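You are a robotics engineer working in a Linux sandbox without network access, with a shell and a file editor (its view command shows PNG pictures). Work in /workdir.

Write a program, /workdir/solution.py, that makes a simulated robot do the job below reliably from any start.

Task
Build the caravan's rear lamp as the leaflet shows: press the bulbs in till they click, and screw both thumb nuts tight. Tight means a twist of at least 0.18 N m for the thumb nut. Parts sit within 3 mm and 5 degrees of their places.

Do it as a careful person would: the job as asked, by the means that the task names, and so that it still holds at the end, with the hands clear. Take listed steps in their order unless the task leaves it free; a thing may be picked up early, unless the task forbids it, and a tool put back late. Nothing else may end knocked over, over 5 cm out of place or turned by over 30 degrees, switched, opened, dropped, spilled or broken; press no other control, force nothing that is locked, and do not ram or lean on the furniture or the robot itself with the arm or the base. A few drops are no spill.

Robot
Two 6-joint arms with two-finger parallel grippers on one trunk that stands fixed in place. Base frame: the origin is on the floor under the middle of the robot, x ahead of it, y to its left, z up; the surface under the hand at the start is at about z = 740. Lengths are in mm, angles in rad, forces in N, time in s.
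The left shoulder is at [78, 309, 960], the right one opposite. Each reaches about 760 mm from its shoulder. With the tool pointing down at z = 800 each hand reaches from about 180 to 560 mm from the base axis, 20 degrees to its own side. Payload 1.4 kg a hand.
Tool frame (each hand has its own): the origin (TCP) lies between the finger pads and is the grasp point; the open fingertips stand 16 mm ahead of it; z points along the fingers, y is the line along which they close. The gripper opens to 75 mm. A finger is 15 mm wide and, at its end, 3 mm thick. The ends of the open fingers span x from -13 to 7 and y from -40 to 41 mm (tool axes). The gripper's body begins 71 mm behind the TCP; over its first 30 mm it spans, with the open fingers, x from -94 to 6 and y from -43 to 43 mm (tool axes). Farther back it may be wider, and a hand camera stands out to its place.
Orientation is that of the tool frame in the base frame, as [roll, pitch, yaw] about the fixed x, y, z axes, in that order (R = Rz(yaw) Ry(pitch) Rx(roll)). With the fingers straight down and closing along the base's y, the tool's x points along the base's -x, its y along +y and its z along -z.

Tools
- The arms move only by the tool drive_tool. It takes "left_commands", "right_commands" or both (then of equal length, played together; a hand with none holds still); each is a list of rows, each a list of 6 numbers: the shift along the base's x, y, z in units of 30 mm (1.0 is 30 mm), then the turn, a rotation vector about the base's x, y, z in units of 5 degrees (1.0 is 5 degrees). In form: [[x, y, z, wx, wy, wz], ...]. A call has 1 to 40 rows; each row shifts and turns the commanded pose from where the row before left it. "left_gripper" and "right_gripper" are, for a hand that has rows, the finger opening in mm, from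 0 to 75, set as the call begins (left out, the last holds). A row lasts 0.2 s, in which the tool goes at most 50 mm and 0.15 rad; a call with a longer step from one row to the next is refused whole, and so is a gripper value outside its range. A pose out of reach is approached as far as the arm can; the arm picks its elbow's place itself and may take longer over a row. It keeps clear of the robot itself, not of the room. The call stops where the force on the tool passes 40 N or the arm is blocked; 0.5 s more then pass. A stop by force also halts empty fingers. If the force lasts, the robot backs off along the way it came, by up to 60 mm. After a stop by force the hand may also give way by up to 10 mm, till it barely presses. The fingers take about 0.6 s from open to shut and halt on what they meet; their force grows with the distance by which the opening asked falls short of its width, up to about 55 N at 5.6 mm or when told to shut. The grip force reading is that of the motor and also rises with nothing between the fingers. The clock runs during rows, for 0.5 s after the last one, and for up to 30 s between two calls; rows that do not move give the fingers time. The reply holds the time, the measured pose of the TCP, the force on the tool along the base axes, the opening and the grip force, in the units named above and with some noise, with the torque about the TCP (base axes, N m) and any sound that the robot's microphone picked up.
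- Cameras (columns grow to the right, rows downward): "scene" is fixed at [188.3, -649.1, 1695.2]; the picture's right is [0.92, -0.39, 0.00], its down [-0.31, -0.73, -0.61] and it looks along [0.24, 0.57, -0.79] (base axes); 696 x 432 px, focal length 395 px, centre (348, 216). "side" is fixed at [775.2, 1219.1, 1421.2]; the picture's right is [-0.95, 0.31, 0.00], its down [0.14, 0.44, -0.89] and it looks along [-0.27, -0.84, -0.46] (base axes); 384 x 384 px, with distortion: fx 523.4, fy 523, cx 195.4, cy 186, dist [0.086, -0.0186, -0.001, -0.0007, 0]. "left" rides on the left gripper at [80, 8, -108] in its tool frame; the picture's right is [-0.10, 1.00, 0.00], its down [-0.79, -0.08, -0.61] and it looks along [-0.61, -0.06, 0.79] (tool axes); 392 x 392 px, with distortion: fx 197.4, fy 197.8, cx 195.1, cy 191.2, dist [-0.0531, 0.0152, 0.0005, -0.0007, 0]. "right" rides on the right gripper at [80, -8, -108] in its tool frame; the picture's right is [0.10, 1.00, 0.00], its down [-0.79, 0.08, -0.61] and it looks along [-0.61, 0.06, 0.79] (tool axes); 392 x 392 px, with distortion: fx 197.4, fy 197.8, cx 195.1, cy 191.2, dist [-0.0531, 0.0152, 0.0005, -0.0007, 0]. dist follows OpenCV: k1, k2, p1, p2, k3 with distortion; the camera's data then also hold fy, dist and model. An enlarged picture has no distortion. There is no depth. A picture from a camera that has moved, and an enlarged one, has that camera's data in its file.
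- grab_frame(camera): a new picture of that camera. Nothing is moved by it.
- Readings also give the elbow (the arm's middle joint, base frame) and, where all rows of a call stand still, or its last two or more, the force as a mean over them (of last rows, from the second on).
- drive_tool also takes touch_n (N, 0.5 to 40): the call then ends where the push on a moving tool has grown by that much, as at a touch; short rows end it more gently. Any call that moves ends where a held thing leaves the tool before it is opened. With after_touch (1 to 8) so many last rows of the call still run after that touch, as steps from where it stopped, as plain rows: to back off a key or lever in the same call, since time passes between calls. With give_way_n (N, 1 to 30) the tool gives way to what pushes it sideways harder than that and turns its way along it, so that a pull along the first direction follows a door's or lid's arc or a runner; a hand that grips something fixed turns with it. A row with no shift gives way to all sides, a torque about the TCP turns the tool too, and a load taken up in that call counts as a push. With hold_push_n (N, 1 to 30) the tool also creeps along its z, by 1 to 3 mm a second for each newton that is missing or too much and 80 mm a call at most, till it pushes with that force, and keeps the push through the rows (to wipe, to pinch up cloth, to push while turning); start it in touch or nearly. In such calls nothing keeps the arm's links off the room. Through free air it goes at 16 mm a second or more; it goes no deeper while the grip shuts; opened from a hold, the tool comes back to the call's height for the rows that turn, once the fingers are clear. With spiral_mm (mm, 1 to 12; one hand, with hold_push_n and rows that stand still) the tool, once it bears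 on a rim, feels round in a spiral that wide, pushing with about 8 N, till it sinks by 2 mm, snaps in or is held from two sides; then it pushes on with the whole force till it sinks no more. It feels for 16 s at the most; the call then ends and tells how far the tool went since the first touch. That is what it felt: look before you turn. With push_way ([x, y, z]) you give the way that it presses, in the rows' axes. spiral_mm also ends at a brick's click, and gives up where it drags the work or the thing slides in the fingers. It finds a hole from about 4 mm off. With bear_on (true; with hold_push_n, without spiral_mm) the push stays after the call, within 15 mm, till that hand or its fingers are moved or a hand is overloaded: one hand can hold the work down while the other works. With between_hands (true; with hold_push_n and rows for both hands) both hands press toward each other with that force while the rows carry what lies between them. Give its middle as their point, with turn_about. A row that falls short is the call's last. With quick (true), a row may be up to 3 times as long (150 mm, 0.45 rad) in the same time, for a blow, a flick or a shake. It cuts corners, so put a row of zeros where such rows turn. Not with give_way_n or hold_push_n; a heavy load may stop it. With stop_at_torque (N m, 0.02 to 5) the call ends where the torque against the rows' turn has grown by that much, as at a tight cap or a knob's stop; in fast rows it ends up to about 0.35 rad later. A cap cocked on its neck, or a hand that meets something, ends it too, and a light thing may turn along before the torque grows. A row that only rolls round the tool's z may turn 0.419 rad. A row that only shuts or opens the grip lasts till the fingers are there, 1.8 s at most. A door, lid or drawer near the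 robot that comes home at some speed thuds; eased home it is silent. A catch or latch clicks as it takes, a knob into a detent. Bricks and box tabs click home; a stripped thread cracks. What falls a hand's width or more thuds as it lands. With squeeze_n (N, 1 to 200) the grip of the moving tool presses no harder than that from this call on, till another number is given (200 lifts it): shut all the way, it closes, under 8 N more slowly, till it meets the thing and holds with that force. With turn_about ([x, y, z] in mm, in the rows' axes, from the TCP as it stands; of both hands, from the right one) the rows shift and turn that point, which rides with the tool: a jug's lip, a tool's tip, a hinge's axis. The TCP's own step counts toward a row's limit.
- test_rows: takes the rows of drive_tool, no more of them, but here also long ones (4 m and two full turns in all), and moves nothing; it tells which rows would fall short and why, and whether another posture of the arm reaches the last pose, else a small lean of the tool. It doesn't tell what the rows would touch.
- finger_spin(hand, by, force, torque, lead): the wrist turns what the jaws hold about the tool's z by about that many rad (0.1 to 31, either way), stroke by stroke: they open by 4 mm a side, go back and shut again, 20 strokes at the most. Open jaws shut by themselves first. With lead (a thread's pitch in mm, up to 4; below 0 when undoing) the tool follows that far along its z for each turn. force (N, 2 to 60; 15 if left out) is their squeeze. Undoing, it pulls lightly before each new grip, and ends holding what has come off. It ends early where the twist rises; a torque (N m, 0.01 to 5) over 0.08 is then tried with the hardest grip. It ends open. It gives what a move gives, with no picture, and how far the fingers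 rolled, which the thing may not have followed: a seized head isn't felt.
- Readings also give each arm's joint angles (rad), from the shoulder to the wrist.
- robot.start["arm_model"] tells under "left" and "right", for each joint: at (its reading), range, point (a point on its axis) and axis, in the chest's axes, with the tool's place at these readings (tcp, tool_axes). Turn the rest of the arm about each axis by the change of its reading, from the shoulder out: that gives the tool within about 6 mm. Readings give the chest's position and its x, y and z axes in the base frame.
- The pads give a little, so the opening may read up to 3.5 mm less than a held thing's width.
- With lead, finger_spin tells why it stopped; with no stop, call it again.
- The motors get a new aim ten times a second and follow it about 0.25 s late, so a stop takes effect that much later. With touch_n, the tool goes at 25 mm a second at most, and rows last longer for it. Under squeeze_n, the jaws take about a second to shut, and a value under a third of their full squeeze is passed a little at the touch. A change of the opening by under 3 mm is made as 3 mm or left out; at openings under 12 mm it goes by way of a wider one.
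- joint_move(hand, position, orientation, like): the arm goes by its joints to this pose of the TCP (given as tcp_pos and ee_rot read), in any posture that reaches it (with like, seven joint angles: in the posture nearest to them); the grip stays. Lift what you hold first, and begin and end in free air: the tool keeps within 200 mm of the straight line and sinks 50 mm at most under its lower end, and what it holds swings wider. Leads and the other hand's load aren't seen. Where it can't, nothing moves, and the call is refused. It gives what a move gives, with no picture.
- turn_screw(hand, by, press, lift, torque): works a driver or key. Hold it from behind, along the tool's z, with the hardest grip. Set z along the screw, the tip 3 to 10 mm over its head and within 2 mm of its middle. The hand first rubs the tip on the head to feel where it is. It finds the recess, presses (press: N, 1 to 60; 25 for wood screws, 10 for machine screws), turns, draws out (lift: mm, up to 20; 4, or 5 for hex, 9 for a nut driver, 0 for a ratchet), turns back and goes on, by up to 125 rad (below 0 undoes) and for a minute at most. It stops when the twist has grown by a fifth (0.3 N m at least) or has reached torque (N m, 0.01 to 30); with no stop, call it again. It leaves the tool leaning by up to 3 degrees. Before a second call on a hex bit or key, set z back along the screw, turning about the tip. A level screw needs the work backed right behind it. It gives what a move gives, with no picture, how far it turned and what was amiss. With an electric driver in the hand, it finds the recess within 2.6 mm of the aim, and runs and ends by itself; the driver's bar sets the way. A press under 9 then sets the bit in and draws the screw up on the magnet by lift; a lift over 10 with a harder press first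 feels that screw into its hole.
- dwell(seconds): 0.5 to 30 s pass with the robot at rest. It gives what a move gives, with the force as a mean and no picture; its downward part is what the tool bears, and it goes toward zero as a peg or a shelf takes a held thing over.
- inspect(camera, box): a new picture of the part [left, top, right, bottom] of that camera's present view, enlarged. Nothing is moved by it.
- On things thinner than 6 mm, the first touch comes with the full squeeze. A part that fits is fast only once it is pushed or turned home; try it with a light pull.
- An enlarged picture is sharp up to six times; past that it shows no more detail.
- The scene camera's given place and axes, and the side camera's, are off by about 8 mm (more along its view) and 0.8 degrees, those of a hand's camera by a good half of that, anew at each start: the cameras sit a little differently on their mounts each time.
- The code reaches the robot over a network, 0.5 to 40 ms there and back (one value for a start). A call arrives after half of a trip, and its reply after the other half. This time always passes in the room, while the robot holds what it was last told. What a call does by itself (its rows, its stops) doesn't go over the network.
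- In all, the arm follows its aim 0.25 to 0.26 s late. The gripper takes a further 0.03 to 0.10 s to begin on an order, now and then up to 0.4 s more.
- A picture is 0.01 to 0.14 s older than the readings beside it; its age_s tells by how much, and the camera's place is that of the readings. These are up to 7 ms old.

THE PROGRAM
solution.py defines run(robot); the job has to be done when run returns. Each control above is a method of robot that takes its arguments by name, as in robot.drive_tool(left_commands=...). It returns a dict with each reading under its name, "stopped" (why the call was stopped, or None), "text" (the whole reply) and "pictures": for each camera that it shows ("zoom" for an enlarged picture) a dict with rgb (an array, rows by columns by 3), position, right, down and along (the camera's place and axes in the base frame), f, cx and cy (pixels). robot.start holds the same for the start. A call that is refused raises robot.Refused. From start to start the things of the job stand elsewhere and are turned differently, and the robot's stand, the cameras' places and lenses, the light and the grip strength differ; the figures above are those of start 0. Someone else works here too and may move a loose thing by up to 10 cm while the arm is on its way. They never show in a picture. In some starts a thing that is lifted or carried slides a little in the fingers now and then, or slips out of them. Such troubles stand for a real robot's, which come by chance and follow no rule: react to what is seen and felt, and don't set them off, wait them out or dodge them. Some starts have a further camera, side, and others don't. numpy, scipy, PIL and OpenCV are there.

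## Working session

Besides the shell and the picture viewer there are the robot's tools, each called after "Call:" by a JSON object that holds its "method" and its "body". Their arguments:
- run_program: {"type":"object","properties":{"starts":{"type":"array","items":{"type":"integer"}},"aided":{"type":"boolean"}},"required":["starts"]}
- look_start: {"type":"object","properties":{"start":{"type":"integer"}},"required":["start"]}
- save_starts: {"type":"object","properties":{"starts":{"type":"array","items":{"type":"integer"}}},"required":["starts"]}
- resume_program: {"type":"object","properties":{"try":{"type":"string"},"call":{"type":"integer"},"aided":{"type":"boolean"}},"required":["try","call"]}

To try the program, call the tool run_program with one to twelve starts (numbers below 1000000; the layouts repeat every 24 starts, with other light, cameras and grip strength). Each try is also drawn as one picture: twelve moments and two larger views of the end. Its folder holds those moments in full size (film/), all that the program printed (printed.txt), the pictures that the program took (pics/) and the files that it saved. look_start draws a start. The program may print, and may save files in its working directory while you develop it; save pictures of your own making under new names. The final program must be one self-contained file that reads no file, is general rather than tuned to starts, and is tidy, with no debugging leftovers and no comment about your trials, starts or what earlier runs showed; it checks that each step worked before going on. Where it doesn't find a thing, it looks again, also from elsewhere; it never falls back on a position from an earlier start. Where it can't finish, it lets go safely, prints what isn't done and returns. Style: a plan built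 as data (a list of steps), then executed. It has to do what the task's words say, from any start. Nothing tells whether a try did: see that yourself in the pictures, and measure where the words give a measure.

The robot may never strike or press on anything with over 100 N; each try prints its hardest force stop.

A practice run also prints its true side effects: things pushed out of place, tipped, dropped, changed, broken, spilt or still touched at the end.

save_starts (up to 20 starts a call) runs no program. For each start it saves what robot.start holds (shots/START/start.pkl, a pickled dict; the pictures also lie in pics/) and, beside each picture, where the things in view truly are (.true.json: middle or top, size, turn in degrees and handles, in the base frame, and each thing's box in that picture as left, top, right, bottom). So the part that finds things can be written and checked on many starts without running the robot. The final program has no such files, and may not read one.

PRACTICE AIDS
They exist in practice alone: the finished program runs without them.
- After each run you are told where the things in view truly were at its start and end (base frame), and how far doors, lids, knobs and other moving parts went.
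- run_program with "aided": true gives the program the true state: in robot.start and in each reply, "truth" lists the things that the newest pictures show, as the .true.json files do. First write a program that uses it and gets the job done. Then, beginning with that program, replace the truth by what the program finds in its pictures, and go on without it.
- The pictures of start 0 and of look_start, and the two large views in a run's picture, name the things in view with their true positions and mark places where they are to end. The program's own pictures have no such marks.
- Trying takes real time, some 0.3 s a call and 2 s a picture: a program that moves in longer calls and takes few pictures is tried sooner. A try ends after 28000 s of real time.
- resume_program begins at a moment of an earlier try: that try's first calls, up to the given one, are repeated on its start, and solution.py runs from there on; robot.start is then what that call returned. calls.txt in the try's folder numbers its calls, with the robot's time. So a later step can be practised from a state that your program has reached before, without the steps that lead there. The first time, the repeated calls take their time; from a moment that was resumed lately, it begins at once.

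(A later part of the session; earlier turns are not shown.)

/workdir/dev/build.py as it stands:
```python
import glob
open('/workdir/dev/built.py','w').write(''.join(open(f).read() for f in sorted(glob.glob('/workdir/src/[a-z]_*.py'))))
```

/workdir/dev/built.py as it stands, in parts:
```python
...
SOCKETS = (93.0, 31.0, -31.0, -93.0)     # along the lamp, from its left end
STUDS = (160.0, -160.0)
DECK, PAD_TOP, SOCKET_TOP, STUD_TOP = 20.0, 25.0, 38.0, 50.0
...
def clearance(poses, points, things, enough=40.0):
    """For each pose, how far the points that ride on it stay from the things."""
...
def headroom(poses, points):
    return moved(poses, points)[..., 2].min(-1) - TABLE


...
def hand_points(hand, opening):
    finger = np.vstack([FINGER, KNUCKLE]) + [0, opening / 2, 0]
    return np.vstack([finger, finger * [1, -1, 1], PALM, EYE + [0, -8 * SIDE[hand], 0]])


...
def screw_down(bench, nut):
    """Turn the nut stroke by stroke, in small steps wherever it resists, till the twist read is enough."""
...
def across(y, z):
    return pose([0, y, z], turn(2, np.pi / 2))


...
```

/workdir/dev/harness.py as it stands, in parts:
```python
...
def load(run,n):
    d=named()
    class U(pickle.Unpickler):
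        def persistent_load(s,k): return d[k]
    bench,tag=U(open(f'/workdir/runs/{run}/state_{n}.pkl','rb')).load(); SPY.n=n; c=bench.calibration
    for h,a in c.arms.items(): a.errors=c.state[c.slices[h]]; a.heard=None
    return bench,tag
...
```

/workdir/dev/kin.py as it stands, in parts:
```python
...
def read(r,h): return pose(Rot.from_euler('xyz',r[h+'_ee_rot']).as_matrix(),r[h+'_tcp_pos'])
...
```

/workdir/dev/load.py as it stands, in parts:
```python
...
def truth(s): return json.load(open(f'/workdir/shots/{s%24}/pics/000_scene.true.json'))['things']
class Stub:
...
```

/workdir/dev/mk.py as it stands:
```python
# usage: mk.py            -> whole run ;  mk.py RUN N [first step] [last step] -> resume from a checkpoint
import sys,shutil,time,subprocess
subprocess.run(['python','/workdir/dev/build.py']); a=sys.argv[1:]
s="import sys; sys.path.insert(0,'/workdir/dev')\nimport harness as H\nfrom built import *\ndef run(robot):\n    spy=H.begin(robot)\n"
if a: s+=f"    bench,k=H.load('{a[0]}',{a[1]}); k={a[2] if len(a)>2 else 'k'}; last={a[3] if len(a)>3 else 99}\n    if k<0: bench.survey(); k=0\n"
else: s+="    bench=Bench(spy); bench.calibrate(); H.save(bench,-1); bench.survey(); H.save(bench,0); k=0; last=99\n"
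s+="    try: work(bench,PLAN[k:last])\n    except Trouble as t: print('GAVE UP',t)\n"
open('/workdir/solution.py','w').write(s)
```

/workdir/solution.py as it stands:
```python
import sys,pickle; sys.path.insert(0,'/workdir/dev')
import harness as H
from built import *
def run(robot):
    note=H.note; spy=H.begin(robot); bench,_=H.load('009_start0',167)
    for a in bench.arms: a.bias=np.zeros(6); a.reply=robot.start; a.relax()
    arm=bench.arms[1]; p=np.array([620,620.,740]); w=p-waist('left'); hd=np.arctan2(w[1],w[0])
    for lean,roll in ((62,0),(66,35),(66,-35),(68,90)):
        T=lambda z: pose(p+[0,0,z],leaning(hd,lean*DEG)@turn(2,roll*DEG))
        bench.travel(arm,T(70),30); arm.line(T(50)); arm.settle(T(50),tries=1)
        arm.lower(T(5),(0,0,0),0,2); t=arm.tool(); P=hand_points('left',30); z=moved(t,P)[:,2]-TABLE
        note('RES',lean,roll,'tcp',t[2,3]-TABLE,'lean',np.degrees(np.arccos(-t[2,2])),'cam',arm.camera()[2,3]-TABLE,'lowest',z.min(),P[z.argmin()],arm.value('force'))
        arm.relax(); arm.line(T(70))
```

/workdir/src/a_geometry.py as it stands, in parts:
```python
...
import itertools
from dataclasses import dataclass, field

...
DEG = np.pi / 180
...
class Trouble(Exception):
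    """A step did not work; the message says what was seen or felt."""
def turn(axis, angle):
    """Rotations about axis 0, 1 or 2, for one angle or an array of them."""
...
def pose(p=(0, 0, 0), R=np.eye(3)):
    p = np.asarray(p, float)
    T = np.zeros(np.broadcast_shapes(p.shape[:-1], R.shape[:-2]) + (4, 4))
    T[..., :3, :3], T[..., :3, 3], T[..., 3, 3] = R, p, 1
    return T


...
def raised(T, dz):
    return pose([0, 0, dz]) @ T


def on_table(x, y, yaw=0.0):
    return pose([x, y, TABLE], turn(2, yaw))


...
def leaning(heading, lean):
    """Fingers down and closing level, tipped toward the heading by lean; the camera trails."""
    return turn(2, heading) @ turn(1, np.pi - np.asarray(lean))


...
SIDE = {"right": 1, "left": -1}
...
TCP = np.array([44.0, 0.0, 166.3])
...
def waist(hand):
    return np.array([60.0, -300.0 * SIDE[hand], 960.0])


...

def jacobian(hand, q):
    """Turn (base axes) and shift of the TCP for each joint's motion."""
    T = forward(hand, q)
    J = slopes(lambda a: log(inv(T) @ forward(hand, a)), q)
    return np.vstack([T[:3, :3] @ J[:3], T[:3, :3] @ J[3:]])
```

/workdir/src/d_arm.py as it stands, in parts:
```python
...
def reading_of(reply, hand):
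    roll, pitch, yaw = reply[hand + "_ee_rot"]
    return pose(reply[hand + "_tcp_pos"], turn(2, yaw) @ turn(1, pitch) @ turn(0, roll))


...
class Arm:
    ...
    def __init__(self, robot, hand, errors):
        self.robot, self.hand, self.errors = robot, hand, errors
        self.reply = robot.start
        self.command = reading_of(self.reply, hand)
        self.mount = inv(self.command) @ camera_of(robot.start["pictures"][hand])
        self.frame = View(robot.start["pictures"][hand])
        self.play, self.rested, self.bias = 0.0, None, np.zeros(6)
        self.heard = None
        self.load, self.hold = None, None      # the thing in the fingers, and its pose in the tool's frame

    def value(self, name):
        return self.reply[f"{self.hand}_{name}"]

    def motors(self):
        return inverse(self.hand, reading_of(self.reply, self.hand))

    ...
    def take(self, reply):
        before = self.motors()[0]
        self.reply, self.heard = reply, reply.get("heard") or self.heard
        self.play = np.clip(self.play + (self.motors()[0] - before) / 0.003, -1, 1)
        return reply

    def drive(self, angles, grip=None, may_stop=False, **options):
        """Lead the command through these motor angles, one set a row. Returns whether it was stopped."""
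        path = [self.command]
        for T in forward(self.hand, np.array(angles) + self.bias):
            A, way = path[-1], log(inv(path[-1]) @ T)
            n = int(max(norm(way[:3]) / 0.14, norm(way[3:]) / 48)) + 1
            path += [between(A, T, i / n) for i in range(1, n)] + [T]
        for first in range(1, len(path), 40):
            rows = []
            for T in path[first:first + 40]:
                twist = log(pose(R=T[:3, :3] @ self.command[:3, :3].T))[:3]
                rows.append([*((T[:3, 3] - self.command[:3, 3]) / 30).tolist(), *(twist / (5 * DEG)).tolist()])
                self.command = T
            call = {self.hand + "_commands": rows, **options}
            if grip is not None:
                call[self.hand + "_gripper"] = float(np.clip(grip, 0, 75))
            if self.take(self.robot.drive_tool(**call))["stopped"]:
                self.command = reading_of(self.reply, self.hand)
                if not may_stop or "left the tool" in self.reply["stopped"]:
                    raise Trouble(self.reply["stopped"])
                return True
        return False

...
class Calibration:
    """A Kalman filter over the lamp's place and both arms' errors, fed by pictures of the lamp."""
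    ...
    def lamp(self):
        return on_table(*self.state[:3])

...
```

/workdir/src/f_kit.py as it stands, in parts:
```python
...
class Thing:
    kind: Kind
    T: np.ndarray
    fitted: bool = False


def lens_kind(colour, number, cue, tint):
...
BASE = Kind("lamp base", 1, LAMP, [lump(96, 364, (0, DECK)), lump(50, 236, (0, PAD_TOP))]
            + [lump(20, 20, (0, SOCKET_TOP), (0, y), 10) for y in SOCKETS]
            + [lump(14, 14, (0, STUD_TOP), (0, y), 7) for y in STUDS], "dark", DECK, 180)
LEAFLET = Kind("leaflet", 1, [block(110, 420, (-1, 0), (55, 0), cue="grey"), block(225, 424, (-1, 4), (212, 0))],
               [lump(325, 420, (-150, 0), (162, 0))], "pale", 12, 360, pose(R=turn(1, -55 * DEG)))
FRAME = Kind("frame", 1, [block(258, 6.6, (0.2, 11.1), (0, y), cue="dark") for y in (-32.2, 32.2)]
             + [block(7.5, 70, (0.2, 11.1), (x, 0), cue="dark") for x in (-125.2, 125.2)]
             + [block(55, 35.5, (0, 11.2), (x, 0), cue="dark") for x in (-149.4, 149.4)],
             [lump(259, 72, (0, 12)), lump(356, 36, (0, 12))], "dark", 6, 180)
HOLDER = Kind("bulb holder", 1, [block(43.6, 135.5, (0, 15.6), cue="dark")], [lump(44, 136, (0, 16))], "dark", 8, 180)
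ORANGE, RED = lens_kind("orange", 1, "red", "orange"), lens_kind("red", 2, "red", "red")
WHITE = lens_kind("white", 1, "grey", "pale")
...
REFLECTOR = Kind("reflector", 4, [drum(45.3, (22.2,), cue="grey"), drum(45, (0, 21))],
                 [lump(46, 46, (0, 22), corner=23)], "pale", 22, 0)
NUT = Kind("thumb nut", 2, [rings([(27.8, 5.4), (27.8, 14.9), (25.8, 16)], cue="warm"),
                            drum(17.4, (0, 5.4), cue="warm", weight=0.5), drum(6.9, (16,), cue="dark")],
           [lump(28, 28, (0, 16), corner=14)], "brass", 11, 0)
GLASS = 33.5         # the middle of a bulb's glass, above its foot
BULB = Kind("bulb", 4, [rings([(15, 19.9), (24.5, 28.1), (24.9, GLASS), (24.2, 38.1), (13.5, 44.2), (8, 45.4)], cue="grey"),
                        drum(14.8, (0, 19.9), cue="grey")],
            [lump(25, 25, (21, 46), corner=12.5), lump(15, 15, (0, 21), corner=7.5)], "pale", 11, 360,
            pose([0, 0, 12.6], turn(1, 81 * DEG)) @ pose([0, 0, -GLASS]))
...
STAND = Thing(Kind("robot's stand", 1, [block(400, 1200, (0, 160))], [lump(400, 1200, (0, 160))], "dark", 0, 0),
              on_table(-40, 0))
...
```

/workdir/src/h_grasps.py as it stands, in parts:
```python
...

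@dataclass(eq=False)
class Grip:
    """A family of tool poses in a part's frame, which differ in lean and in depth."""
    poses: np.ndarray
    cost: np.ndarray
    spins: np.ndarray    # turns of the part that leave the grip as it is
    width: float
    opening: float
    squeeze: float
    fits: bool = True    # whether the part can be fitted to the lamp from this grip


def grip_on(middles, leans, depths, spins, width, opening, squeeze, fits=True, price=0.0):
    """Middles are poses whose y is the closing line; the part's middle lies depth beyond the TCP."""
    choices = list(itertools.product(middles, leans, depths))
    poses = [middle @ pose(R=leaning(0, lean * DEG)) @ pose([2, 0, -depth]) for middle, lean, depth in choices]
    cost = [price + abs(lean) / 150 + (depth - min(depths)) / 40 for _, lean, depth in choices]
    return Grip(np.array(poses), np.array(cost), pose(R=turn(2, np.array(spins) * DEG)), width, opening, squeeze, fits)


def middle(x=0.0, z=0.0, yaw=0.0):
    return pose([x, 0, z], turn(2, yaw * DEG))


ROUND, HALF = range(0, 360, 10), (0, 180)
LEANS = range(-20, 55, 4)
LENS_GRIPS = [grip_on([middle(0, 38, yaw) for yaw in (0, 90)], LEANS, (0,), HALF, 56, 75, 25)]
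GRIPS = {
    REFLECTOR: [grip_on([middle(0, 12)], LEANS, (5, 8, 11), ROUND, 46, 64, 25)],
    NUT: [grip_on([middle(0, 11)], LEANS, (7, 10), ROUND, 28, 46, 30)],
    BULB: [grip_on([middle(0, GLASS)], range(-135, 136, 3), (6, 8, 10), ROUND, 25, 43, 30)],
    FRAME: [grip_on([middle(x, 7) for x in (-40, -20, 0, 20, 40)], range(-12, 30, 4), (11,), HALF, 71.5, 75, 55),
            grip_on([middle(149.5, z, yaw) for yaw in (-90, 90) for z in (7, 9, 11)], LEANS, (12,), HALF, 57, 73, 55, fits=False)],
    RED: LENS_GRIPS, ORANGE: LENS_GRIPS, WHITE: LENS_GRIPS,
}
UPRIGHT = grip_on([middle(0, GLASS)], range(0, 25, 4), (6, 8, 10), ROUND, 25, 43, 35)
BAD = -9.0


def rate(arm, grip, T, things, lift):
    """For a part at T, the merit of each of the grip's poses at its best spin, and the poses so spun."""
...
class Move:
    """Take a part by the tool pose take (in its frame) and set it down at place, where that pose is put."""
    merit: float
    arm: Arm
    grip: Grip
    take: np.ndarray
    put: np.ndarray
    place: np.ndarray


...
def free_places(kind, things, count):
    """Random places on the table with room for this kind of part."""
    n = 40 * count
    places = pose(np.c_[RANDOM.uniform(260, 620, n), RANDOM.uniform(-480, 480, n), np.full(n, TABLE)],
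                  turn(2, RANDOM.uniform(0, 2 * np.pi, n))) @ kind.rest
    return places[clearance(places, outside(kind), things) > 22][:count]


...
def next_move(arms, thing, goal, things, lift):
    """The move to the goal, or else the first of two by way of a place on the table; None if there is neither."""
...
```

```bash
cd /workdir; cat runs/025_start0/log.txt | tail; cat dev/t20.py; cat tools/lg; nproc; free -g; cat shots/9/pics/000_scene.true.json | head -c 3000
```

```text
#173 234s RES 62 0 tcp 31.67 lean 62.04 cam 10.98 lowest -5.95 [ 93.  21. -95.] [-7.9, -4.6, 13.3]
#175 236s travel 2 27.89 24.89
#178 242s settle 0 [-1.  -0.8 -3.6]
#179 246s RES 66 35 tcp 24.20 lean 66.93 cam 14.70 lowest -8.50 [ 93.  -5. -95.] [-5.1, -4.5, 12.1]
#181 248s travel 2 10.73 7.73
#184 255s settle 0 [2.2 0.9 3.6]
#185 259s RES 66 -35 tcp 62.06 lean 73.19 cam 26.49 lowest 7.96 [ 93.  21. -95.] [-7.1, -2.9, 16.9]
#187 261s travel 2 11.33 8.33
#190 270s settle 0 [-2.3  0.7 -5. ]
#191 274s RES 68 90 tcp 39.32 lean 74.56 cam 78.13 lowest 16.68 [  6. -43. -71.] [-1.9, 0.8, 6.2]
exec(open('/workdir/dev/load.py').read())
C=pickle.load(open('/workdir/dev/cal007.pkl','rb'))
LEAF={0:(757,-15),1:(751,34),2:(752,166),3:(703,-44),4:(717,-21),5:(736,96),6:(756,8),7:(699,-35),8:(729,116),9:(719,-107),10:(767,-4),11:(730,-18)}
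KN={'lens frame':FRAME,'lamp reflector':REFLECTOR,'light bulb':BULB,'bulb holder':HOLDER,'thumb nut':NUT,'red lens':RED,'orange lens':ORANGE,'white lens':WHITE}
def world(s):
    cal=Calibration(Stub(s)); cal.state[:3]=496,round(C[s][1]/50)*50,0
    th=[Thing(BASE,cal.lamp()),STAND,Thing(LEAFLET,on_table(*LEAF[s])@LEAFLET.rest)]
    for t in truth(s):
        k=KN[t['name']]; T=on_table(*t['centre'][:2],t['yaw']*DEG)
        th.append(Thing(k,T@(pose([10,0,0]) if k is BULB else pose())@k.rest))
    return cal,th
STEPS=[(REFLECTOR,y,PAD_TOP,0,25) for y in SOCKETS]+[(BULB,y,25,0,28) for y in SOCKETS]+[(k,y,DECK,90,66) for k,y in zip((ORANGE,RED,WHITE,RED),SOCKETS)]+[(FRAME,0,24,90,64)]+[(NUT,y,36,0,26) for y in STUDS]
if __name__=='__main__':
  for s in map(int,sys.argv[1:]):
    cal,th=world(s); arms=list(cal.arms.values()); o=[]; t0=time.time()
    for k,y,z,yaw,lift in STEPS:
        goal=cal.lamp()@pose([0,y,z],turn(2,yaw*DEG)); thing=max([t for t in th if t.kind is k and not t.fitted],key=lambda t:t.T[1,3]); w=k.name[:2]
        for i in range(3):
            m=next_move(arms,thing,goal,th,lift)
            if m is None: w+=f'!{min(norm((thing.T[:3,3]-waist(h))[:2]) for h in SIDE):.0f}'; break
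            lean=lambda T:np.degrees(np.arcsin(-T[2,0]))
            w+=f' {m.arm.hand[0]}{m.merit:.1f}'+(f'({lean(m.place@m.put):.0f})' if m.place is goal and k in(BULB,FRAME,NUT) else ''); thing.T=m.place
            if m.place is goal: break
        thing.T=goal; thing.fitted=True; o.append(w)
    print(s,*o,round(time.time()-t0),sep='|')
#!/bin/bash
# compact log: lg RUN [pattern]
grep -E "${2:-TROUBLE|STOPPED|INSERT [1-9]|pushed|TIGHT|survey|strokes}" /workdir/runs/$1/log.txt | cut -c1-${3:-170}
2
               total        used        free      shared  buff/cache   available
Mem:               3           0           3           0           0           3
Swap:              0           0           0
{"time_s": 0.0, "things": [{"name": "lamp reflector", "centre": [624.0, 456.0, 751.0], "size": [46.0, 46.0, 22.0], "yaw": 50.0, "tilt": 0, "foot_top_z": [740.0, 762.0], "box": [454, 131, 468, 144]}, {"name": "orange lens", "centre": [407.0, -455.0, 769.0], "size": [56.0, 64.0, 58.0], "yaw": -109.0, "tilt": 0, "foot_top_z": [740.0, 798.0], "box": [234, 301, 269, 338]}, {"name": "lamp reflector", "centre": [350.0, 231.0, 751.0], "size": [46.0, 46.0, 22.0], "yaw": -147.0, "tilt": 0, "foot_top_z": [740.0, 762.0], "box": [358, 141, 371, 155]}, {"name": "red lens", "centre": [420.0, 421.0, 769.0], "size": [56.0, 64.0, 58.0], "yaw": 147.0, "tilt": 0, "foot_top_z": [740.0, 798.0], "box": [394, 107, 418, 132]}, {"name": "lamp reflector", "centre": [388.0, 10.0, 751.0], "size": [46.0, 46.0, 22.0], "yaw": 175.0, "tilt": 0, "foot_top_z": [740.0, 762.0], "box": [333, 187, 348, 203]}, {"name": "white lens", "centre": [683.0, 319.0, 769.0], "size": [56.0, 64.0, 58.0], "yaw": 164.0, "tilt": 0, "foot_top_z": [740.0, 798.0], "box": [450, 151, 478, 180]}, {"name": "lamp reflector", "centre":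 [314.0, -105.0, 751.0], "size": [46.0, 46.0, 22.0], "yaw": -83.0, "tilt": 0, "foot_top_z": [740.0, 762.0], "box": [293, 203, 309, 218]}, {"name": "red lens", "centre": [529.0, -323.0, 769.0], "size": [56.0, 64.0, 58.0], "yaw": 167.0, "tilt": 0, "foot_top_z": [740.0, 798.0], "box": [305, 282, 336, 319]}, {"name": "lens frame", "centre": [625.0, 61.0, 746.0], "size": [356.0, 72.0, 12.0], "yaw": -89.0, "tilt": 0, "foot_top_z": [740.0, 752.0], "box": [383, 175, 442, 264]}, {"name": "light bulb", "centre": [639.0, -231.0, 751.0], "size": [25.0, 25.0, 46.0], "yaw": -77.0, "tilt": 81, "foot_top_z": [735.0, 767.0], "box": [368, 286, 379, 303]}, {"name": "light bulb", "centre": [783.0, -395.0, 751.0], "size": [25.0, 25.0, 46.0], "yaw": -59.0, "tilt": 81, "foot_top_z": [735.0, 767.0], "box": [388, 370, 399, 391]}, {"name": "light bulb", "centre": [457.0, -254.0, 751.0], "size": [25.0, 25.0, 46.0], "yaw": -69.0, "tilt": 81, "foot_top_z": [730.0, 772.0], "box": [304, 263, 321, 275]}, {"name": "light bulb", "centre": [351.0, -174.0, 751.0], "size": [25.0, 25.0, 46.0], "yaw": -146.0, "tilt": 81, "foot_top_z": [735.0, 768.0], "box": [290, 228, 306, 237]}, {"name": "thumb nut", "centre": [375.0, 127.0, 748.0], "size": [28.0, 28.0, 16.0], "yaw": 54.0, "tilt": 0, "foot_top_z": [740.0, 756.0], "box": [351, 166, 360, 174]}, {"name": "thumb nut", "centre": [698.0, 417.0, 748.0], "size": [28.0, 28.0, 16.0], "yaw": 62.0, "tilt": 0, "foot_top_z": [740.0, 756.0], "box": [472, 148, 481, 156]}, {"name": "bulb holder", "centre": [540.0, -405.0, 748.0], "size": [44.0, 136.0, 16.0], "yaw": -90.0, "tilt": 0, "foot_top_z": [740.0, 756.0], "box": [280, 310, 334, 354]}]}
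```

View /workdir/start0/pics/000_scene.png

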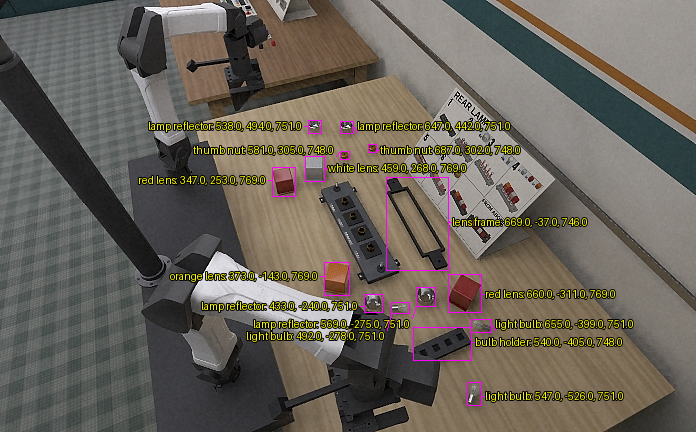

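```bash
cd /workdir; python dev/mk.py 020_start0 655 13; cat solution.py
```

```text
import sys; sys.path.insert(0,'/workdir/dev')
import harness as H
from built import *
def run(robot):
    spy=H.begin(robot)
    bench,k=H.load('020_start0',655); k=13; last=99
    if k<0: bench.survey(); k=0
    try: work(bench,PLAN[k:last])
    except Trouble as t: print('GAVE UP',t)
```

Call:
{"method": "resume_program", "body": {"try": "020_start0", "call": 655}}

```text
start 0: the program ran to its end; ended at 1556 s after 219 calls; force stops 0; side effects: none; picture: runs/026_start0/film.png
truly, at the start (base frame, mm): lamp reflector middle [647.0, 442.0, 751.0], turned -9.0 degrees; orange lens middle [373.0, -143.0, 769.0], turned -35.0 degrees; lamp reflector middle [538.0, 494.0, 751.0], turned -49.0 degrees; red lens middle [347.0, 253.0, 769.0], turned 174.0 degrees; lamp reflector middle [433.0, -240.0, 751.0], turned 173.0 degrees; white lens middle [459.0, 268.0, 769.0], turned 157.0 degrees; lamp reflector middle [569.0, -275.0, 751.0], turned -87.0 degrees; red lens middle [660.0, -311.0, 769.0], turned -58.0 degrees; lens frame middle [669.0, -37.0, 746.0], turned -94.0 degrees; light bulb middle [655.0, -399.0, 751.0], turned -30.0 degrees; light bulb middle [547.0, -526.0, 751.0], turned -63.0 degrees; light bulb middle [492.0, -278.0, 751.0], turned -134.0 degrees; light bulb middle [379.0, -306.0, 751.0], turned -179.0 degrees; thumb nut middle [581.0, 305.0, 748.0], turned -55.0 degrees; thumb nut middle [687.0, 302.0, 748.0], turned 67.0 degrees; bulb holder middle [540.0, -405.0, 748.0], turned -90.0 degrees
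truly, at the end (base frame, mm): orange lens middle [495.0, 93.0, 789.0], turned -90.0 degrees; red lens middle [495.0, 31.0, 789.0], turned 90.0 degrees; white lens middle [495.0, -31.0, 789.0], turned 90.0 degrees; red lens middle [495.0, -92.0, 789.0], turned 90.0 degrees; lens frame middle [495.0, -1.0, 770.0], turned 90.0 degrees; thumb nut middle [495.0, 160.0, 784.0], turned -59.0 degrees; thumb nut middle [495.0, -160.0, 784.0], turned 147.0 degrees; bulb holder middle [540.0, -405.0, 748.0], turned -90.0 degrees
```

```bash
cd /workdir; tools/lg 026_start0 'TROUBLE|STOPPED|INSERT|pushed|TIGHT|survey|stroke|move' 200
```

```text
#655 0s move thumb nut [582.6 309.8 740. ] 2.21 left True [495.9 163.3 776. ] 0.00 0.00
#679 1035s INSERT 0 [-0.3 -0.6 -1.9] [-1.7, 0.4, 3.7] [ 1.9 21.  17.3 -5.9 11.4  3.8]
#685 1040s strokes left 208 0.00
#695 1069s stroke 2 [0.0, 0.23] [3.7, -2.2, 1.3] 26.90 [ 1.2  1.5 -1.7] None
#702 1085s stroke 5 [0.1, 0.07, 0.07] [3.0, -1.5, 0.3] 26.90 [ 1.8  2.1 -1. ] None
#707 1103s stroke 6 [0.07, 0.07, 0.05] [5.7, -1.7, -0.9] 26.40 [ 1.6  1.4 -1.3] None
#712 1120s stroke 7 [0.07, 0.05, 0.09] [5.5, -1.4, 0.2] 26.40 [ 1.5  1.7 -0.8] None
#717 1138s stroke 8 [0.05, 0.09, 0.07] [4.9, -1.2, 0.4] 26.90 [ 2.   2.1 -1.5] None
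#722 1156s stroke 9 [0.09, 0.07, 0.08] [2.3, -1.4, 0.8] 27.00 [ 1.9  2.7 -1.5] None
#727 1174s stroke 10 [0.07, 0.08, 0.07] [2.2, -0.1, 0.5] 26.40 [ 1.6  2.1 -1.2] None
#732 1192s stroke 11 [0.08, 0.07, 0.06] [4.5, -1.4, 1.8] 26.40 [ 1.4  1.5 -1.6] None
#737 1208s stroke 12 [0.07, 0.06, 0.08] [4.9, -1.1, 0.2] 26.70 [ 1.8  2.1 -1.2] None
#742 1227s stroke 13 [0.06, 0.08, 0.09] [3.2, -0.9, 0.7] 27.00 [ 2.   2.5 -1.5] None
#747 1244s STOPPED stopped in row 22 (left hand): the torque grew by the amount asked; the commanded pose is now the measured one
#750 1246s TIGHT [0.07, 0.08, 0.07, 0.06, 0.08, 0.09, -0.07, 0.31, 0.39, 0.48] None
#754 1250s move thumb nut [687.5 306.  740. ] 2.36 left False [ 284.6 -259.8  740. ] 36.00 36.00
#774 1285s move thumb nut [ 284.8 -259.8  740. ] 2.22 right True [ 495.9 -156.6  776. ] 0.00 0.00
#801 1337s INSERT 0 [-0.1 -0.2 -0.3] [1.3, 1.2, 3.7] [ 2.3 30.3 11.7 -3.9 -3.8  4.6]
#807 1342s strokes right 204 0.00
#816 1368s stroke 2 [0.0, 0.05] [3.7, 1.7, 1.8] 26.90 [ 0.2  2.3 -1.5] None
#821 1386s stroke 3 [0.0, 0.05, 0.07] [4.7, 1.2, 1.6] 26.40 [0.4 2.6 0.5] None
#826 1403s stroke 4 [0.05, 0.07, 0.07] [3.9, 2.1, 0.8] 27.00 [0.3 3.4 0.1] None
#831 1421s stroke 5 [0.07, 0.07, 0.06] [4.7, 1.6, 0.9] 26.50 [0.3 2.7 0.7] None
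#836 1438s stroke 6 [0.07, 0.06, 0.05] [4.1, 0.6, 1.0] 26.50 [0.3 2.2 0.6] None
#841 1456s stroke 7 [0.06, 0.05, 0.06] [5.6, 1.4, 0.8] 27.00 [ 0.2  2.1 -0.5] None
#846 1473s stroke 8 [0.05, 0.06, 0.08] [6.6, 2.0, -0.5] 26.40 [0.1 2.8 0.4] None
#851 1492s stroke 9 [0.06, 0.08, 0.05] [3.3, 1.3, 1.5] 26.90 [ 0.3  2.9 -0.1] None
#856 1511s stroke 10 [0.08, 0.05, 0.07] [3.9, 0.7, 1.8] 26.90 [-0.1  2.7  0.1] None
#861 1530s stroke 11 [0.05, 0.07, 0.08] [3.9, 1.8, 0.9] 26.40 [-0.1  3.2 -0.7] None
#866 1546s STOPPED stopped in row 25 (right hand): the torque grew by the amount asked; the commanded pose is now the measured one
#869 1548s TIGHT [0.05, 0.06, 0.08, 0.05, 0.07, 0.08, -0.15, 0.26, 0.42, 0.39] None
```

View /workdir/runs/026_start0/film.png

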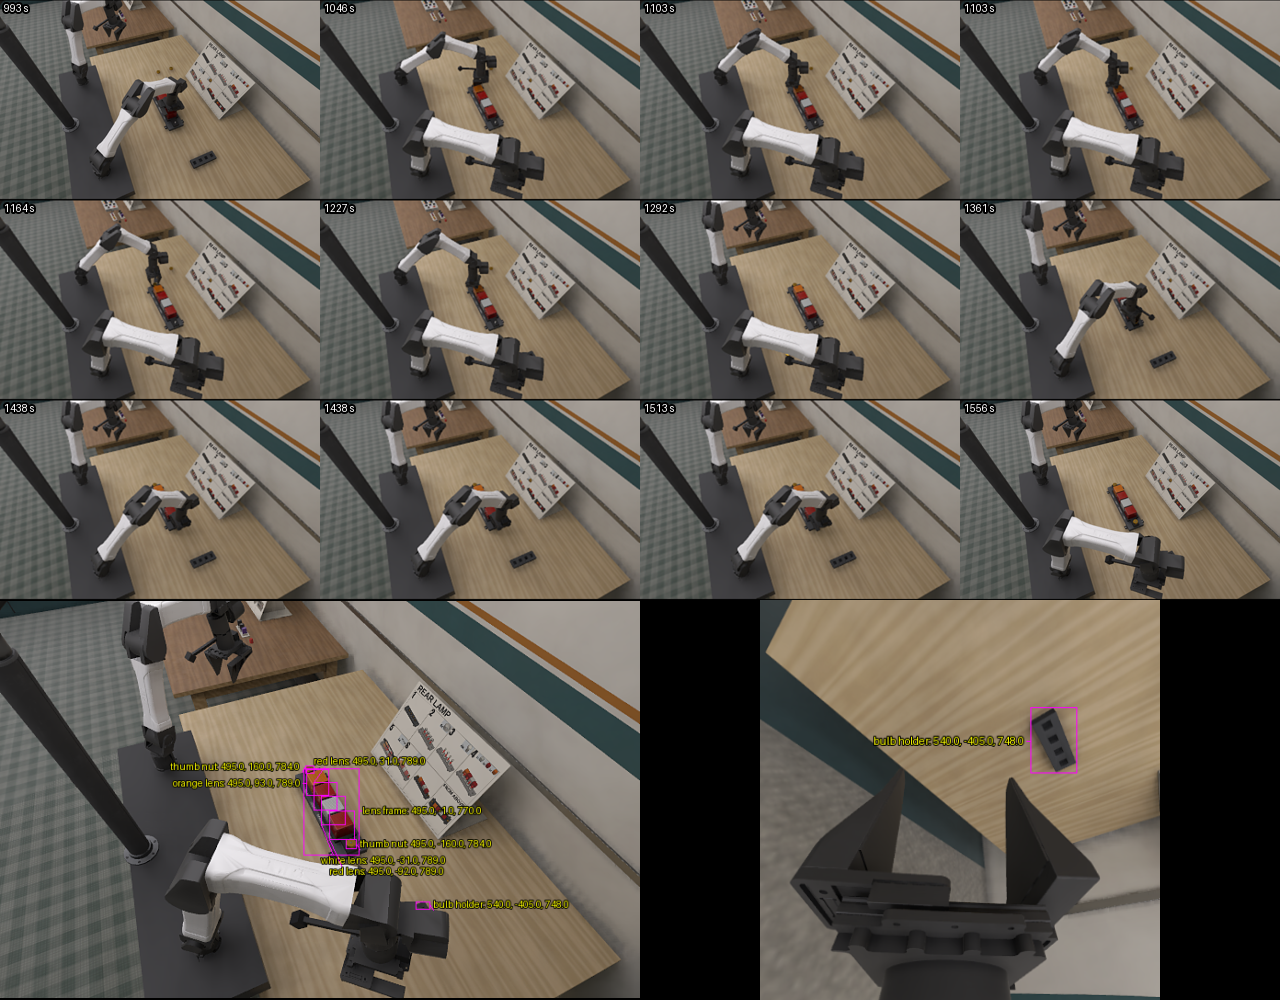

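```bash
cd /workdir; cp -r src /workdir/src_bak1
python - <<'E'
import re
def sub(f,a,b,n=1):
    s=open(f).read(); assert s.count(a)>=1,(f,a); open(f,'w').write(s.replace(a,b) if n==0 else s.replace(a,b,n))
f='src/a_geometry.py'
s=open(f).read(); i=s.index('def jacobian'); open(f,'w').write(s[:i])
sub(f,'from dataclasses import dataclass, field','from dataclasses import dataclass, field, replace')
f='src/d_arm.py'
sub(f,'''        self.heard = None
        self.load, self.hold = None, None      # the thing in the fingers, and its pose in the tool's frame
''','''        self.clicked = False
        self.load, self.grasp, self.hold = None, None, None      # the thing held, its grip, its pose in the tool's frame
''')
sub(f,'''        self.reply, self.heard = reply, reply.get("heard") or self.heard
        self.play = np.clip(self.play + (self.motors()[0] - before) / 0.003, -1, 1)
        return reply
''','''        self.reply = reply
        self.clicked |= any(sound in str(reply.get("heard")) for sound in ("snap", "click"))
        self.play = np.clip(self.play + (self.motors()[0] - before) / 0.003, -1, 1)
        if reply["stopped"]:
            self.command = reading_of(reply, self.hand)
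        if self.load and self.value("opening") < self.grasp.least:
            lost, self.load = self.load, None
            raise Trouble(f"the {lost.kind.name} has slipped out of the fingers")
        return reply
''')
sub(f,'''                self.command = reading_of(self.reply, self.hand)
                if not may_stop or''','''                if not may_stop or''')
f='src/f_kit.py'
sub(f,'''    fitted: bool = False
''','''    fitted: bool = False
    fast: bool = False
''')
f='src/h_grasps.py'
s=open(f).read()
i=s.index('@dataclass(eq=False)\nclass Grip'); j=s.index('@dataclass\nclass Move')
s=s[:i]+'''@dataclass(eq=False)
class Grip:
    """A family of tool poses in a part's frame, which differ in lean and in depth."""
    poses: np.ndarray
    cost: np.ndarray
    spins: np.ndarray    # turns of the part that leave the grip as it is
    least: float         # the opening with the part in the fingers lies between least and most
    most: float
    opening: float
    squeeze: float
    fits: bool = True    # whether the part can be fitted to the lamp from this grip
    margin: float = 1.0  # share of the usual distance that the hand keeps from the table and from its limits


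def grip_on(middles, leans, depths, spins, width, opening, squeeze, fits=True):
    """Middles are poses whose y is the closing line; the part's middle lies depth beyond the TCP."""
    choices = list(itertools.product(middles, leans, depths))
    poses = [middle @ pose(R=leaning(0, lean * DEG)) @ pose([2, 0, -depth]) for middle, lean, depth in choices]
    cost = [abs(lean) / 150 + (depth - min(depths)) / 40 for _, lean, depth in choices]
    return Grip(np.array(poses), np.array(cost), pose(R=turn(2, np.array(spins) * DEG)),
                width - 4.5, width + 3, opening, squeeze, fits)


def stretch_on(kind, points, yaws, spread, tilt, least, opening):
    """Grips by the very fingertips, aslant by up to spread and tilt, for parts at the end of the arm's reach."""
    poses, cost = [], []
    for point, yaw, askew, slant, lean, (x, depth) in itertools.product(
            points, yaws, np.linspace(-spread, spread, 5 if spread else 1), np.arange(-tilt, tilt + 1, 8),
            range(20, 70, 2), ((2, 9), (5, 12), (7, 14))):
        R = turn(2, (yaw + askew) * DEG) @ turn(0, slant * DEG) @ leaning(0, lean * DEG)
        poses.append(inv(kind.rest) @ pose(point, R) @ pose([x, 0, -depth]))
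        cost.append((askew / 40) ** 2 + (slant / 40) ** 2 + (depth - 9) ** 2 / 30)
    return Grip(np.array(poses), np.array(cost) / 3, pose()[None], least, opening - 2, opening, 25, False, 0.0)


def middle(x=0.0, z=0.0, yaw=0.0):
    return pose([x, 0, z], turn(2, yaw * DEG))


ROUND, HALF, QUARTERS = range(0, 360, 10), (0, 180), range(0, 360, 90)
LEANS = range(-20, 55, 4)
LENSES = (RED, ORANGE, WHITE)
GRIPS = {
    REFLECTOR: [grip_on([middle(0, 12)], LEANS, (5, 8, 11), ROUND, 46, 64, 25)],
    NUT: [grip_on([middle(0, 11)], LEANS, (7, 10), ROUND, 28, 46, 30)],
    BULB: [grip_on([middle(0, GLASS)], range(-135, 136, 3), (6, 8, 10), ROUND, 25, 43, 30)],
    FRAME: [grip_on([middle(x, 7) for x in (-40, -20, 0, 20, 40)], range(-12, 30, 4), (11,), HALF, 71.5, 75, 55),
            grip_on([middle(149.5, z, yaw) for yaw in (-90, 90) for z in (7, 9, 11)], LEANS, (12,), HALF, 57, 73, 55, fits=False)],
    **{kind: [grip_on([middle(0, 38, yaw) for yaw in (0, 90)], LEANS, (0,), HALF, 56, 75, 25)] for kind in LENSES},
}
UPRIGHT = grip_on([middle(0, GLASS)], range(0, 25, 4), (6, 8, 10), ROUND, 25, 43, 35)
BAD = -9.0


def stretches(kind):
    if kind is BULB:
        return [stretch_on(kind, [(0, 0, 12.6)], HALF, 36, 32, 18, 38),
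                stretch_on(kind, [(-27, 0, 9)], HALF, 30, 32, 9, 30),
                stretch_on(kind, [(-10.5, 0, 11)], (-90, 90), 16, 8, 36, 60)]
    if kind is FRAME:
        return [stretch_on(kind, [(x, 0, 8) for x in (-150, 150)], HALF, 24, 0, 30, 60)]
    if kind in LENSES:
        return [stretch_on(kind, [(0, 0, 45)], QUARTERS, 20, 8, 50, 75)]
    return [stretch_on(kind, [(0, 0, 16 if kind is REFLECTOR else 12)], ROUND, 0, 24, GRIPS[kind][0].least, GRIPS[kind][0].opening - 6)]


def rate(arm, grip, T, things, lift):
    """For a part at T, the merit of each of the grip's poses at its best spin, and the poses so spun."""
    spun = grip.spins[:, None] @ grip.poses
    tools, merit = T @ spun, np.full(spun.shape[:2], BAD)
    slack = arm.slack(tools)
    able = (slack > 0.02 * grip.margin) & (tools[..., 2, 2] < -0.3)
    able[able] = arm.slack(raised(tools[able], lift * grip.margin)) > 0
    points = hand_points(arm.hand, grip.opening)
    tips = points[:, 2] > -30
    able[able] = np.minimum(headroom(tools[able], points[tips]) - 1.2 * grip.margin,
                            headroom(tools[able], points[~tips]) + 3 - 8 * grip.margin) > 0
    if able.any():
        room = np.minimum(clearance(tools[able], points, things, 20.0), headroom(tools[able], points[~tips]) + 6 - 6 * grip.margin)
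        merit[able] = np.where(room > 2.5, np.sqrt(abs(room) / 20) + np.sqrt(np.minimum(slack[able], 0.4) / 0.4), BAD)
    best = merit.argmax(0), np.arange(len(grip.poses))
    return merit[best] - grip.cost, spun[best]


'''+s[j:]
s=s.replace('''    put: np.ndarray
    place: np.ndarray
''','''    put: np.ndarray = None
    place: np.ndarray = None
''')
s=s.rstrip()+'''


def first_hold(arms, thing, things):
    """Any move that gets hold of the thing, so as to bring it nearer; None if there is none."""
    others, moves = [t for t in things if t is not thing], []
    for grip, arm in itertools.product(GRIPS[thing.kind] + stretches(thing.kind), arms):
        merit, takes = rate(arm, grip, thing.T, others, 25)
        moves.append(Move(merit.max(), arm, grip, takes[merit.argmax()]))
    best = max(moves, key=lambda move: move.merit)
    return best if best.merit > -1 else None


def spare_place(arm, things):
    """The move that puts the arm's load, as it is held, on the table well within reach."""
    held, moves = replace(arm.grasp, poses=arm.take_planned[None], cost=np.zeros(1)), []
    for place in free_places(arm.load.kind, things, 600):
        (merit,), (put,) = rate(arm, held, place, things, 25)
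        merit -= abs(norm((place[:3, 3] - waist(arm.hand))[:2]) - 400) / 200
        moves.append(Move(merit, arm, arm.grasp, None, put, place))
    return max(moves, key=lambda move: move.merit)


'''
open(f,'w').write(s)
E
cat > dev/t20.py <<'E'
exec(open('/workdir/dev/load.py').read())
C=pickle.load(open('/workdir/dev/cal007.pkl','rb'))
LEAF={0:(757,-15),1:(751,34),2:(752,166),3:(703,-44),4:(717,-21),5:(736,96),6:(756,8),7:(699,-35),8:(729,116),9:(719,-107),10:(767,-4),11:(730,-18)}
KN={'lens frame':FRAME,'lamp reflector':REFLECTOR,'light bulb':BULB,'bulb holder':HOLDER,'thumb nut':NUT,'red lens':RED,'orange lens':ORANGE,'white lens':WHITE}
def world(s,dx=0):
    cal=Calibration(Stub(s)); cal.state[:3]=496+dx,round(C[s][1]/50)*50,0
    th=[Thing(BASE,cal.lamp()),STAND,Thing(LEAFLET,pose([dx,0,0])@on_table(*LEAF[s])@LEAFLET.rest)]
    for t in truth(s):
        k=KN[t['name']]; T=pose([dx,0,0])@on_table(*t['centre'][:2],t['yaw']*DEG)
        th.append(Thing(k,T@(pose([10,0,0]) if k is BULB else pose())@k.rest))
    return cal,th
STEPS=[(REFLECTOR,y,PAD_TOP,0,25) for y in SOCKETS]+[(BULB,y,25,0,28) for y in SOCKETS]+[(k,y,DECK,90,66) for k,y in zip((ORANGE,RED,WHITE,RED),SOCKETS)]+[(FRAME,0,24,90,64)]+[(NUT,y,36,0,26) for y in STUDS]
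if __name__=='__main__':
  dx=float(sys.argv[1])
  for s in map(int,sys.argv[2:]):
    cal,th=world(s,dx); arms=list(cal.arms.values()); o=[]; t0=time.time()
    for k,y,z,yaw,lift in STEPS:
        goal=cal.lamp()@pose([0,y,z],turn(2,yaw*DEG)); thing=max([t for t in th if t.kind is k and not t.fitted],key=lambda t:t.T[1,3]); w=k.name[:2]
        for i in range(4):
            m=next_move(arms,thing,goal,th,lift)
            if m is None:
                w+=f'!{min(norm((thing.T[:3,3]-waist(h))[:2]) for h in SIDE):.0f}'
                m=first_hold(arms,thing,th)
                if m is None: w+='NONE'; break
                a=m.arm; a.load,a.grasp,a.hold=thing,m.grip,inv(m.take); a.take_planned=m.take; T=thing.T@m.take
                w+=f'[o{m.grip.opening} {m.merit:.1f} l{np.degrees(np.arccos(-T[2,2])):.0f} t{np.degrees(np.arcsin(T[2,1])):.0f}]'
                m=spare_place(a,[t for t in th if t is not thing]); a.load=None
            lean=lambda T:np.degrees(np.arcsin(-T[2,0]))
            w+=f' {m.arm.hand[0]}{m.merit:.1f}'+(f'({lean(m.place@m.put):.0f})' if m.place is goal and k in(BULB,FRAME,NUT) else ''); thing.T=m.place
            if m.place is goal: break
        thing.T=goal; thing.fitted=True
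        if '!' in w or k is FRAME: o.append(w)
    print(s,*o,round(time.time()-t0),sep='|')
E
python dev/build.py; (python dev/t20.py 0 0 1 2 3 4 5 > /tmp/a.txt 2>&1 &  python dev/t20.py 0 6 7 8 9 10 11 > /tmp/b.txt 2>&1; wait); cat /tmp/a.txt /tmp/b.txt
```

```text
0|fr!663[o73 1.8 l32 t0] r2.0!400[o75 2.0 l0 t0] r2.0!399[o75 2.0 l0 t0] r2.0!377[o75 2.0 l0 t0] r2.0|50
1|bu!652[o60 2.0 l46 t0] r2.0 r1.3(69)|fr l2.5 l2.2(0)|18
2|bu!624[o60 1.8 l42 t-0] r2.0 r1.3(63)|fr l2.5 l2.2(0)|16
3|fr l2.5 r2.2(0)|12
4|fr l2.5 r2.2(0)|16
5|fr l2.6 l2.2(0)|13
6|bu!612[o60 2.0 l36 t0] r2.0 r1.3(69)|fr r1.7 l2.2(4)|15
7|bu!658[o60 1.9 l46 t0] r2.0 l1.3(69)|bu!625[o60 2.0 l44 t0] r2.0 r1.3(63)|fr r2.4 r2.2(0)|19
8|bu!619[o60 1.9 l38 t-0] r2.0 r1.2(69)|fr l2.4 l2.2(0)|17
9|bu!581[o60 2.0 l26 t-0] r2.0 l1.3(63)|bu!715NONE|fr!613[o73 1.8 l24 t0] l2.0!401[o75 2.0 l0 t0] l2.0!400[o75 2.0 l0 t0] l2.0!364[o75 2.0 l0 t0] r2.0|46
10|fr r2.4 r2.2(0)|15
11|bu!716[o38 1.6 l50 t8] r1.7 l1.3(69)|fr l2.3 r2.2(0)|16
```

```bash
cd /workdir; cat > /tmp/t1.py <<'E'
import sys; sys.argv=['x']
exec(open('/workdir/dev/t20.py').read().split("if __name__")[0])
print({s:np.round(C[s][:3],2).tolist() for s in range(12)})
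cal,th=world(0); arms=list(cal.arms.values())
for x in (476,496,516):
    lamp=on_table(x,0); things=[Thing(BASE,lamp),STAND]+[Thing(RED,lamp@across(y,DECK)) for y in SOCKETS]
    goal=lamp@across(0,24); a=arms[0]
    for xo in (0,20,40,60,80,100):
        g=grip_on([middle(xo,7)],range(-40,41,4),(11,),HALF,71.5,75,55)
        m,t=rate(a,g,goal,things,64); ok=[l for l,v in zip(range(-40,41,4),m) if v>-1]
        tools=goal@g.spins[:,None]@g.poses; sl=np.minimum(a.slack(tools),a.slack(raised(tools,64))).max(0)
        print(x,xo,'ok',ok,'reach',[l for l,v in zip(range(-40,41,4),sl) if v>0])
E
python /tmp/t1.py; grep -n "frame" runs/020_start0/log.txt | cut -c1-200
```

```text
{0: [494.41, 3.15, 0.0], 1: [499.14, 85.66, -0.04], 2: [500.81, 145.61, -0.01], 3: [488.24, -35.89, 0.04], 4: [500.68, -55.93, -0.01], 5: [501.2, 134.6, -0.03], 6: [493.86, 99.77, -0.0], 7: [486.99, -46.36, 0.01], 8: [493.01, 52.71, 0.01], 9: [478.56, -7.28, -0.02], 10: [495.87, -31.98, 0.04], 11: [492.97, -51.35, -0.0]}
476 0 ok [8, 12, 16, 20, 24, 28, 32] reach [-36, 8, 12, 16, 20, 24, 28, 32, 36, 40]
476 20 ok [16, 20, 24] reach [-40, -36, -32, -28, -24, -20, -16, 16, 20, 24, 28, 32, 36, 40]
476 40 ok [-32, -28, -24, -20, -16, -12, 20, 24] reach [-40, -36, -32, -28, -24, -20, -16, -12, -8, 20, 24, 28, 32, 36, 40]
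476 60 ok [-32, -28, -24, -20, -16, -12, -8, -4, 24] reach [-40, -36, -32, -28, -24, -20, -16, -12, -8, -4, 0, 24, 28, 32, 36, 40]
476 80 ok [-32, -28, -24, -20, -16, -12, -8, -4, 0] reach [-40, -36, -32, -28, -24, -20, -16, -12, -8, -4, 0, 4, 28, 32, 36, 40]
476 100 ok [-32, -28, -24, -20, -16, -12, -8, -4, 0, 4, 8] reach [-40, -36, -32, -28, -24, -20, -16, -12, -8, -4, 0, 4, 8, 12, 32, 36, 40]
496 0 ok [16, 20, 24, 28, 32] reach [-40, -36, -32, -28, -24, 16, 20, 24, 28, 32, 36, 40]
496 20 ok [-20, -16, 20, 24] reach [-40, -36, -32, -28, -24, -20, -16, -12, 20, 24, 28, 32, 36, 40]
496 40 ok [-32, -28, -24, -20, -16, -12, -8, 24] reach [-40, -36, -32, -28, -24, -20, -16, -12, -8, -4, 24, 28, 32, 36, 40]
496 60 ok [-32, -28, -24, -20, -16, -12, -8, -4, 0] reach [-40, -36, -32, -28, -24, -20, -16, -12, -8, -4, 0, 28, 32, 36, 40]
496 80 ok [-32, -28, -24, -20, -16, -12, -8, -4, 0, 4] reach [-40, -36, -32, -28, -24, -20, -16, -12, -8, -4, 0, 4, 8, 32, 36, 40]
496 100 ok [-32, -28, -24, -20, -16, -12, -8, -4, 0, 4, 8] reach [-40, -36, -32, -28, -24, -20, -16, -12, -8, -4, 0, 4, 8, 12, 36, 40]
516 0 ok [24, 28, 32] reach [-40, -36, -32, -28, -24, -20, -16, 24, 28, 32, 36, 40]
516 20 ok [-20, -16, -12] reach [-40, -36, -32, -28, -24, -20, -16, -12, -8, 28, 32, 36, 40]
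516 40 ok [-32, -28, -24, -20, -16, -12, -8, -4] reach [-40, -36, -32, -28, -24, -20, -16, -12, -8, -4, 0, 32, 36, 40]
516 60 ok [-32, -28, -24, -20, -16, -12, -8, -4, 0] reach [-40, -36, -32, -28, -24, -20, -16, -12, -8, -4, 0, 4, 36, 40]
516 80 ok [-32, -28, -24, -20, -16, -12, -8, -4, 0, 4, 8] reach [-40, -36, -32, -28, -24, -20, -16, -12, -8, -4, 0, 4, 8, 40]
516 100 ok [-32, -28, -24, -20, -16, -12, -8, -4, 0, 4, 8, 12] reach [-40, -36, -32, -28, -24, -20, -16, -12, -8, -4, 0, 4, 8, 12]
1:#600 0s move frame [669.1 -33.6 740. ] 2.45 right False [308.3 -23.9 740. ] 32.00 32.00
3:#603 906s look frame 0.95 312 [ 0.4 -2.3  0.3]
10:#613 923s load frame 0.93 267 [ 0.4 -0.3 -0.1] [-0.4 -0.2 -0.3]
12:#615 927s load frame 0.82 268 [-0.1  0.1 -0. ] [-0. -0.  0.]
14:#621 935s move frame [310.3 -24.5 740. ] 1.66 right True [495.9   3.4 764. ] 4.00 4.00
16:#624 942s look frame 0.96 291 [-0.4  0.6  1.3]
21:#633 955s load frame 0.98 210 [-0.2  0.   0. ] [ 0.2 -0.  -1.1]
24:#637 969s load frame 0.95 211 [-0.1  0.  -0. ] [ 0.1 -0.  -0.1]
35:#655 994s CHECKPOINT frame
```

```bash
cd /workdir; cat > /tmp/t1.py <<'E'
import sys; sys.argv=['x']
exec(open('/workdir/dev/t20.py').read().split("if __name__")[0])
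cal,th=world(0); arms=list(cal.arms.values()); lamp=cal.lamp(); print(lamp)
base=[th[0],STAND]+[Thing(RED,lamp@across(y,DECK)) for y in SOCKETS]
for name,things in (('base',base),('leaf',base+[th[2]])):
  for a in arms:
    m,t=rate(a,GRIPS[FRAME][0],lamp@across(0,24),things,64); print(name,a.hand,m.max(),(m>-1).sum())
    m,t=rate(a,GRIPS[FRAME][0],on_table(330,0,np.pi/2),things,25); print(name,a.hand,m.max(),(m>-1).sum())
    m,t=rate(a,GRIPS[FRAME][0],on_table(400,-350,np.pi/2),things,25); print(name,a.hand,m.max(),(m>-1).sum(), np.round(m.reshape(5,-1),1))
E
python /tmp/t1.py
```

```text
[[  1.  -0.   0. 496.]
 [  0.   1.   0.   0.]
 [  0.   0.   1. 740.]
 [  0.   0.   0.   1.]]
base right 1.4503753101090728 20
base right 2.0 15
base right 2.0 15 [[-9.1 -9.1  2.   2.   2.  -9.1 -9.1 -9.1 -9.1 -9.2 -9.2]
 [-9.1 -9.1  2.   2.   2.  -9.1 -9.1 -9.1 -9.1 -9.2 -9.2]
 [-9.1 -9.1  2.   2.   2.  -9.1 -9.1 -9.1 -9.1 -9.2 -9.2]
 [-9.1 -9.1  2.   2.   2.  -9.1 -9.1 -9.1 -9.1 -9.2 -9.2]
 [-9.1 -9.1  2.   2.   2.  -9.1 -9.1 -9.1 -9.1 -9.2 -9.2]]
base left 1.4503753101090728 20
base left 2.0 15
base left -9.0 0 [[-9.1 -9.1 -9.  -9.  -9.  -9.1 -9.1 -9.1 -9.1 -9.2 -9.2]
 [-9.1 -9.1 -9.  -9.  -9.  -9.1 -9.1 -9.1 -9.1 -9.2 -9.2]
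 [-9.1 -9.1 -9.  -9.  -9.  -9.1 -9.1 -9.1 -9.1 -9.2 -9.2]
 [-9.1 -9.1 -9.  -9.  -9.  -9.1 -9.1 -9.1 -9.1 -9.2 -9.2]
 [-9.1 -9.1 -9.  -9.  -9.  -9.1 -9.1 -9.1 -9.1 -9.2 -9.2]]
leaf right 1.4503753101090728 20
leaf right 2.0 15
leaf right 2.0 15 [[-9.1 -9.1  2.   2.   2.  -9.1 -9.1 -9.1 -9.1 -9.2 -9.2]
 [-9.1 -9.1  2.   2.   2.  -9.1 -9.1 -9.1 -9.1 -9.2 -9.2]
 [-9.1 -9.1  2.   2.   2.  -9.1 -9.1 -9.1 -9.1 -9.2 -9.2]
 [-9.1 -9.1  2.   2.   2.  -9.1 -9.1 -9.1 -9.1 -9.2 -9.2]
 [-9.1 -9.1  2.   2.   2.  -9.1 -9.1 -9.1 -9.1 -9.2 -9.2]]
leaf left 1.4503753101090728 20
leaf left 2.0 15
leaf left -9.0 0 [[-9.1 -9.1 -9.  -9.  -9.  -9.1 -9.1 -9.1 -9.1 -9.2 -9.2]
 [-9.1 -9.1 -9.  -9.  -9.  -9.1 -9.1 -9.1 -9.1 -9.2 -9.2]
 [-9.1 -9.1 -9.  -9.  -9.  -9.1 -9.1 -9.1 -9.1 -9.2 -9.2]
 [-9.1 -9.1 -9.  -9.  -9.  -9.1 -9.1 -9.1 -9.1 -9.2 -9.2]
 [-9.1 -9.1 -9.  -9.  -9.  -9.1 -9.1 -9.1 -9.1 -9.2 -9.2]]
```

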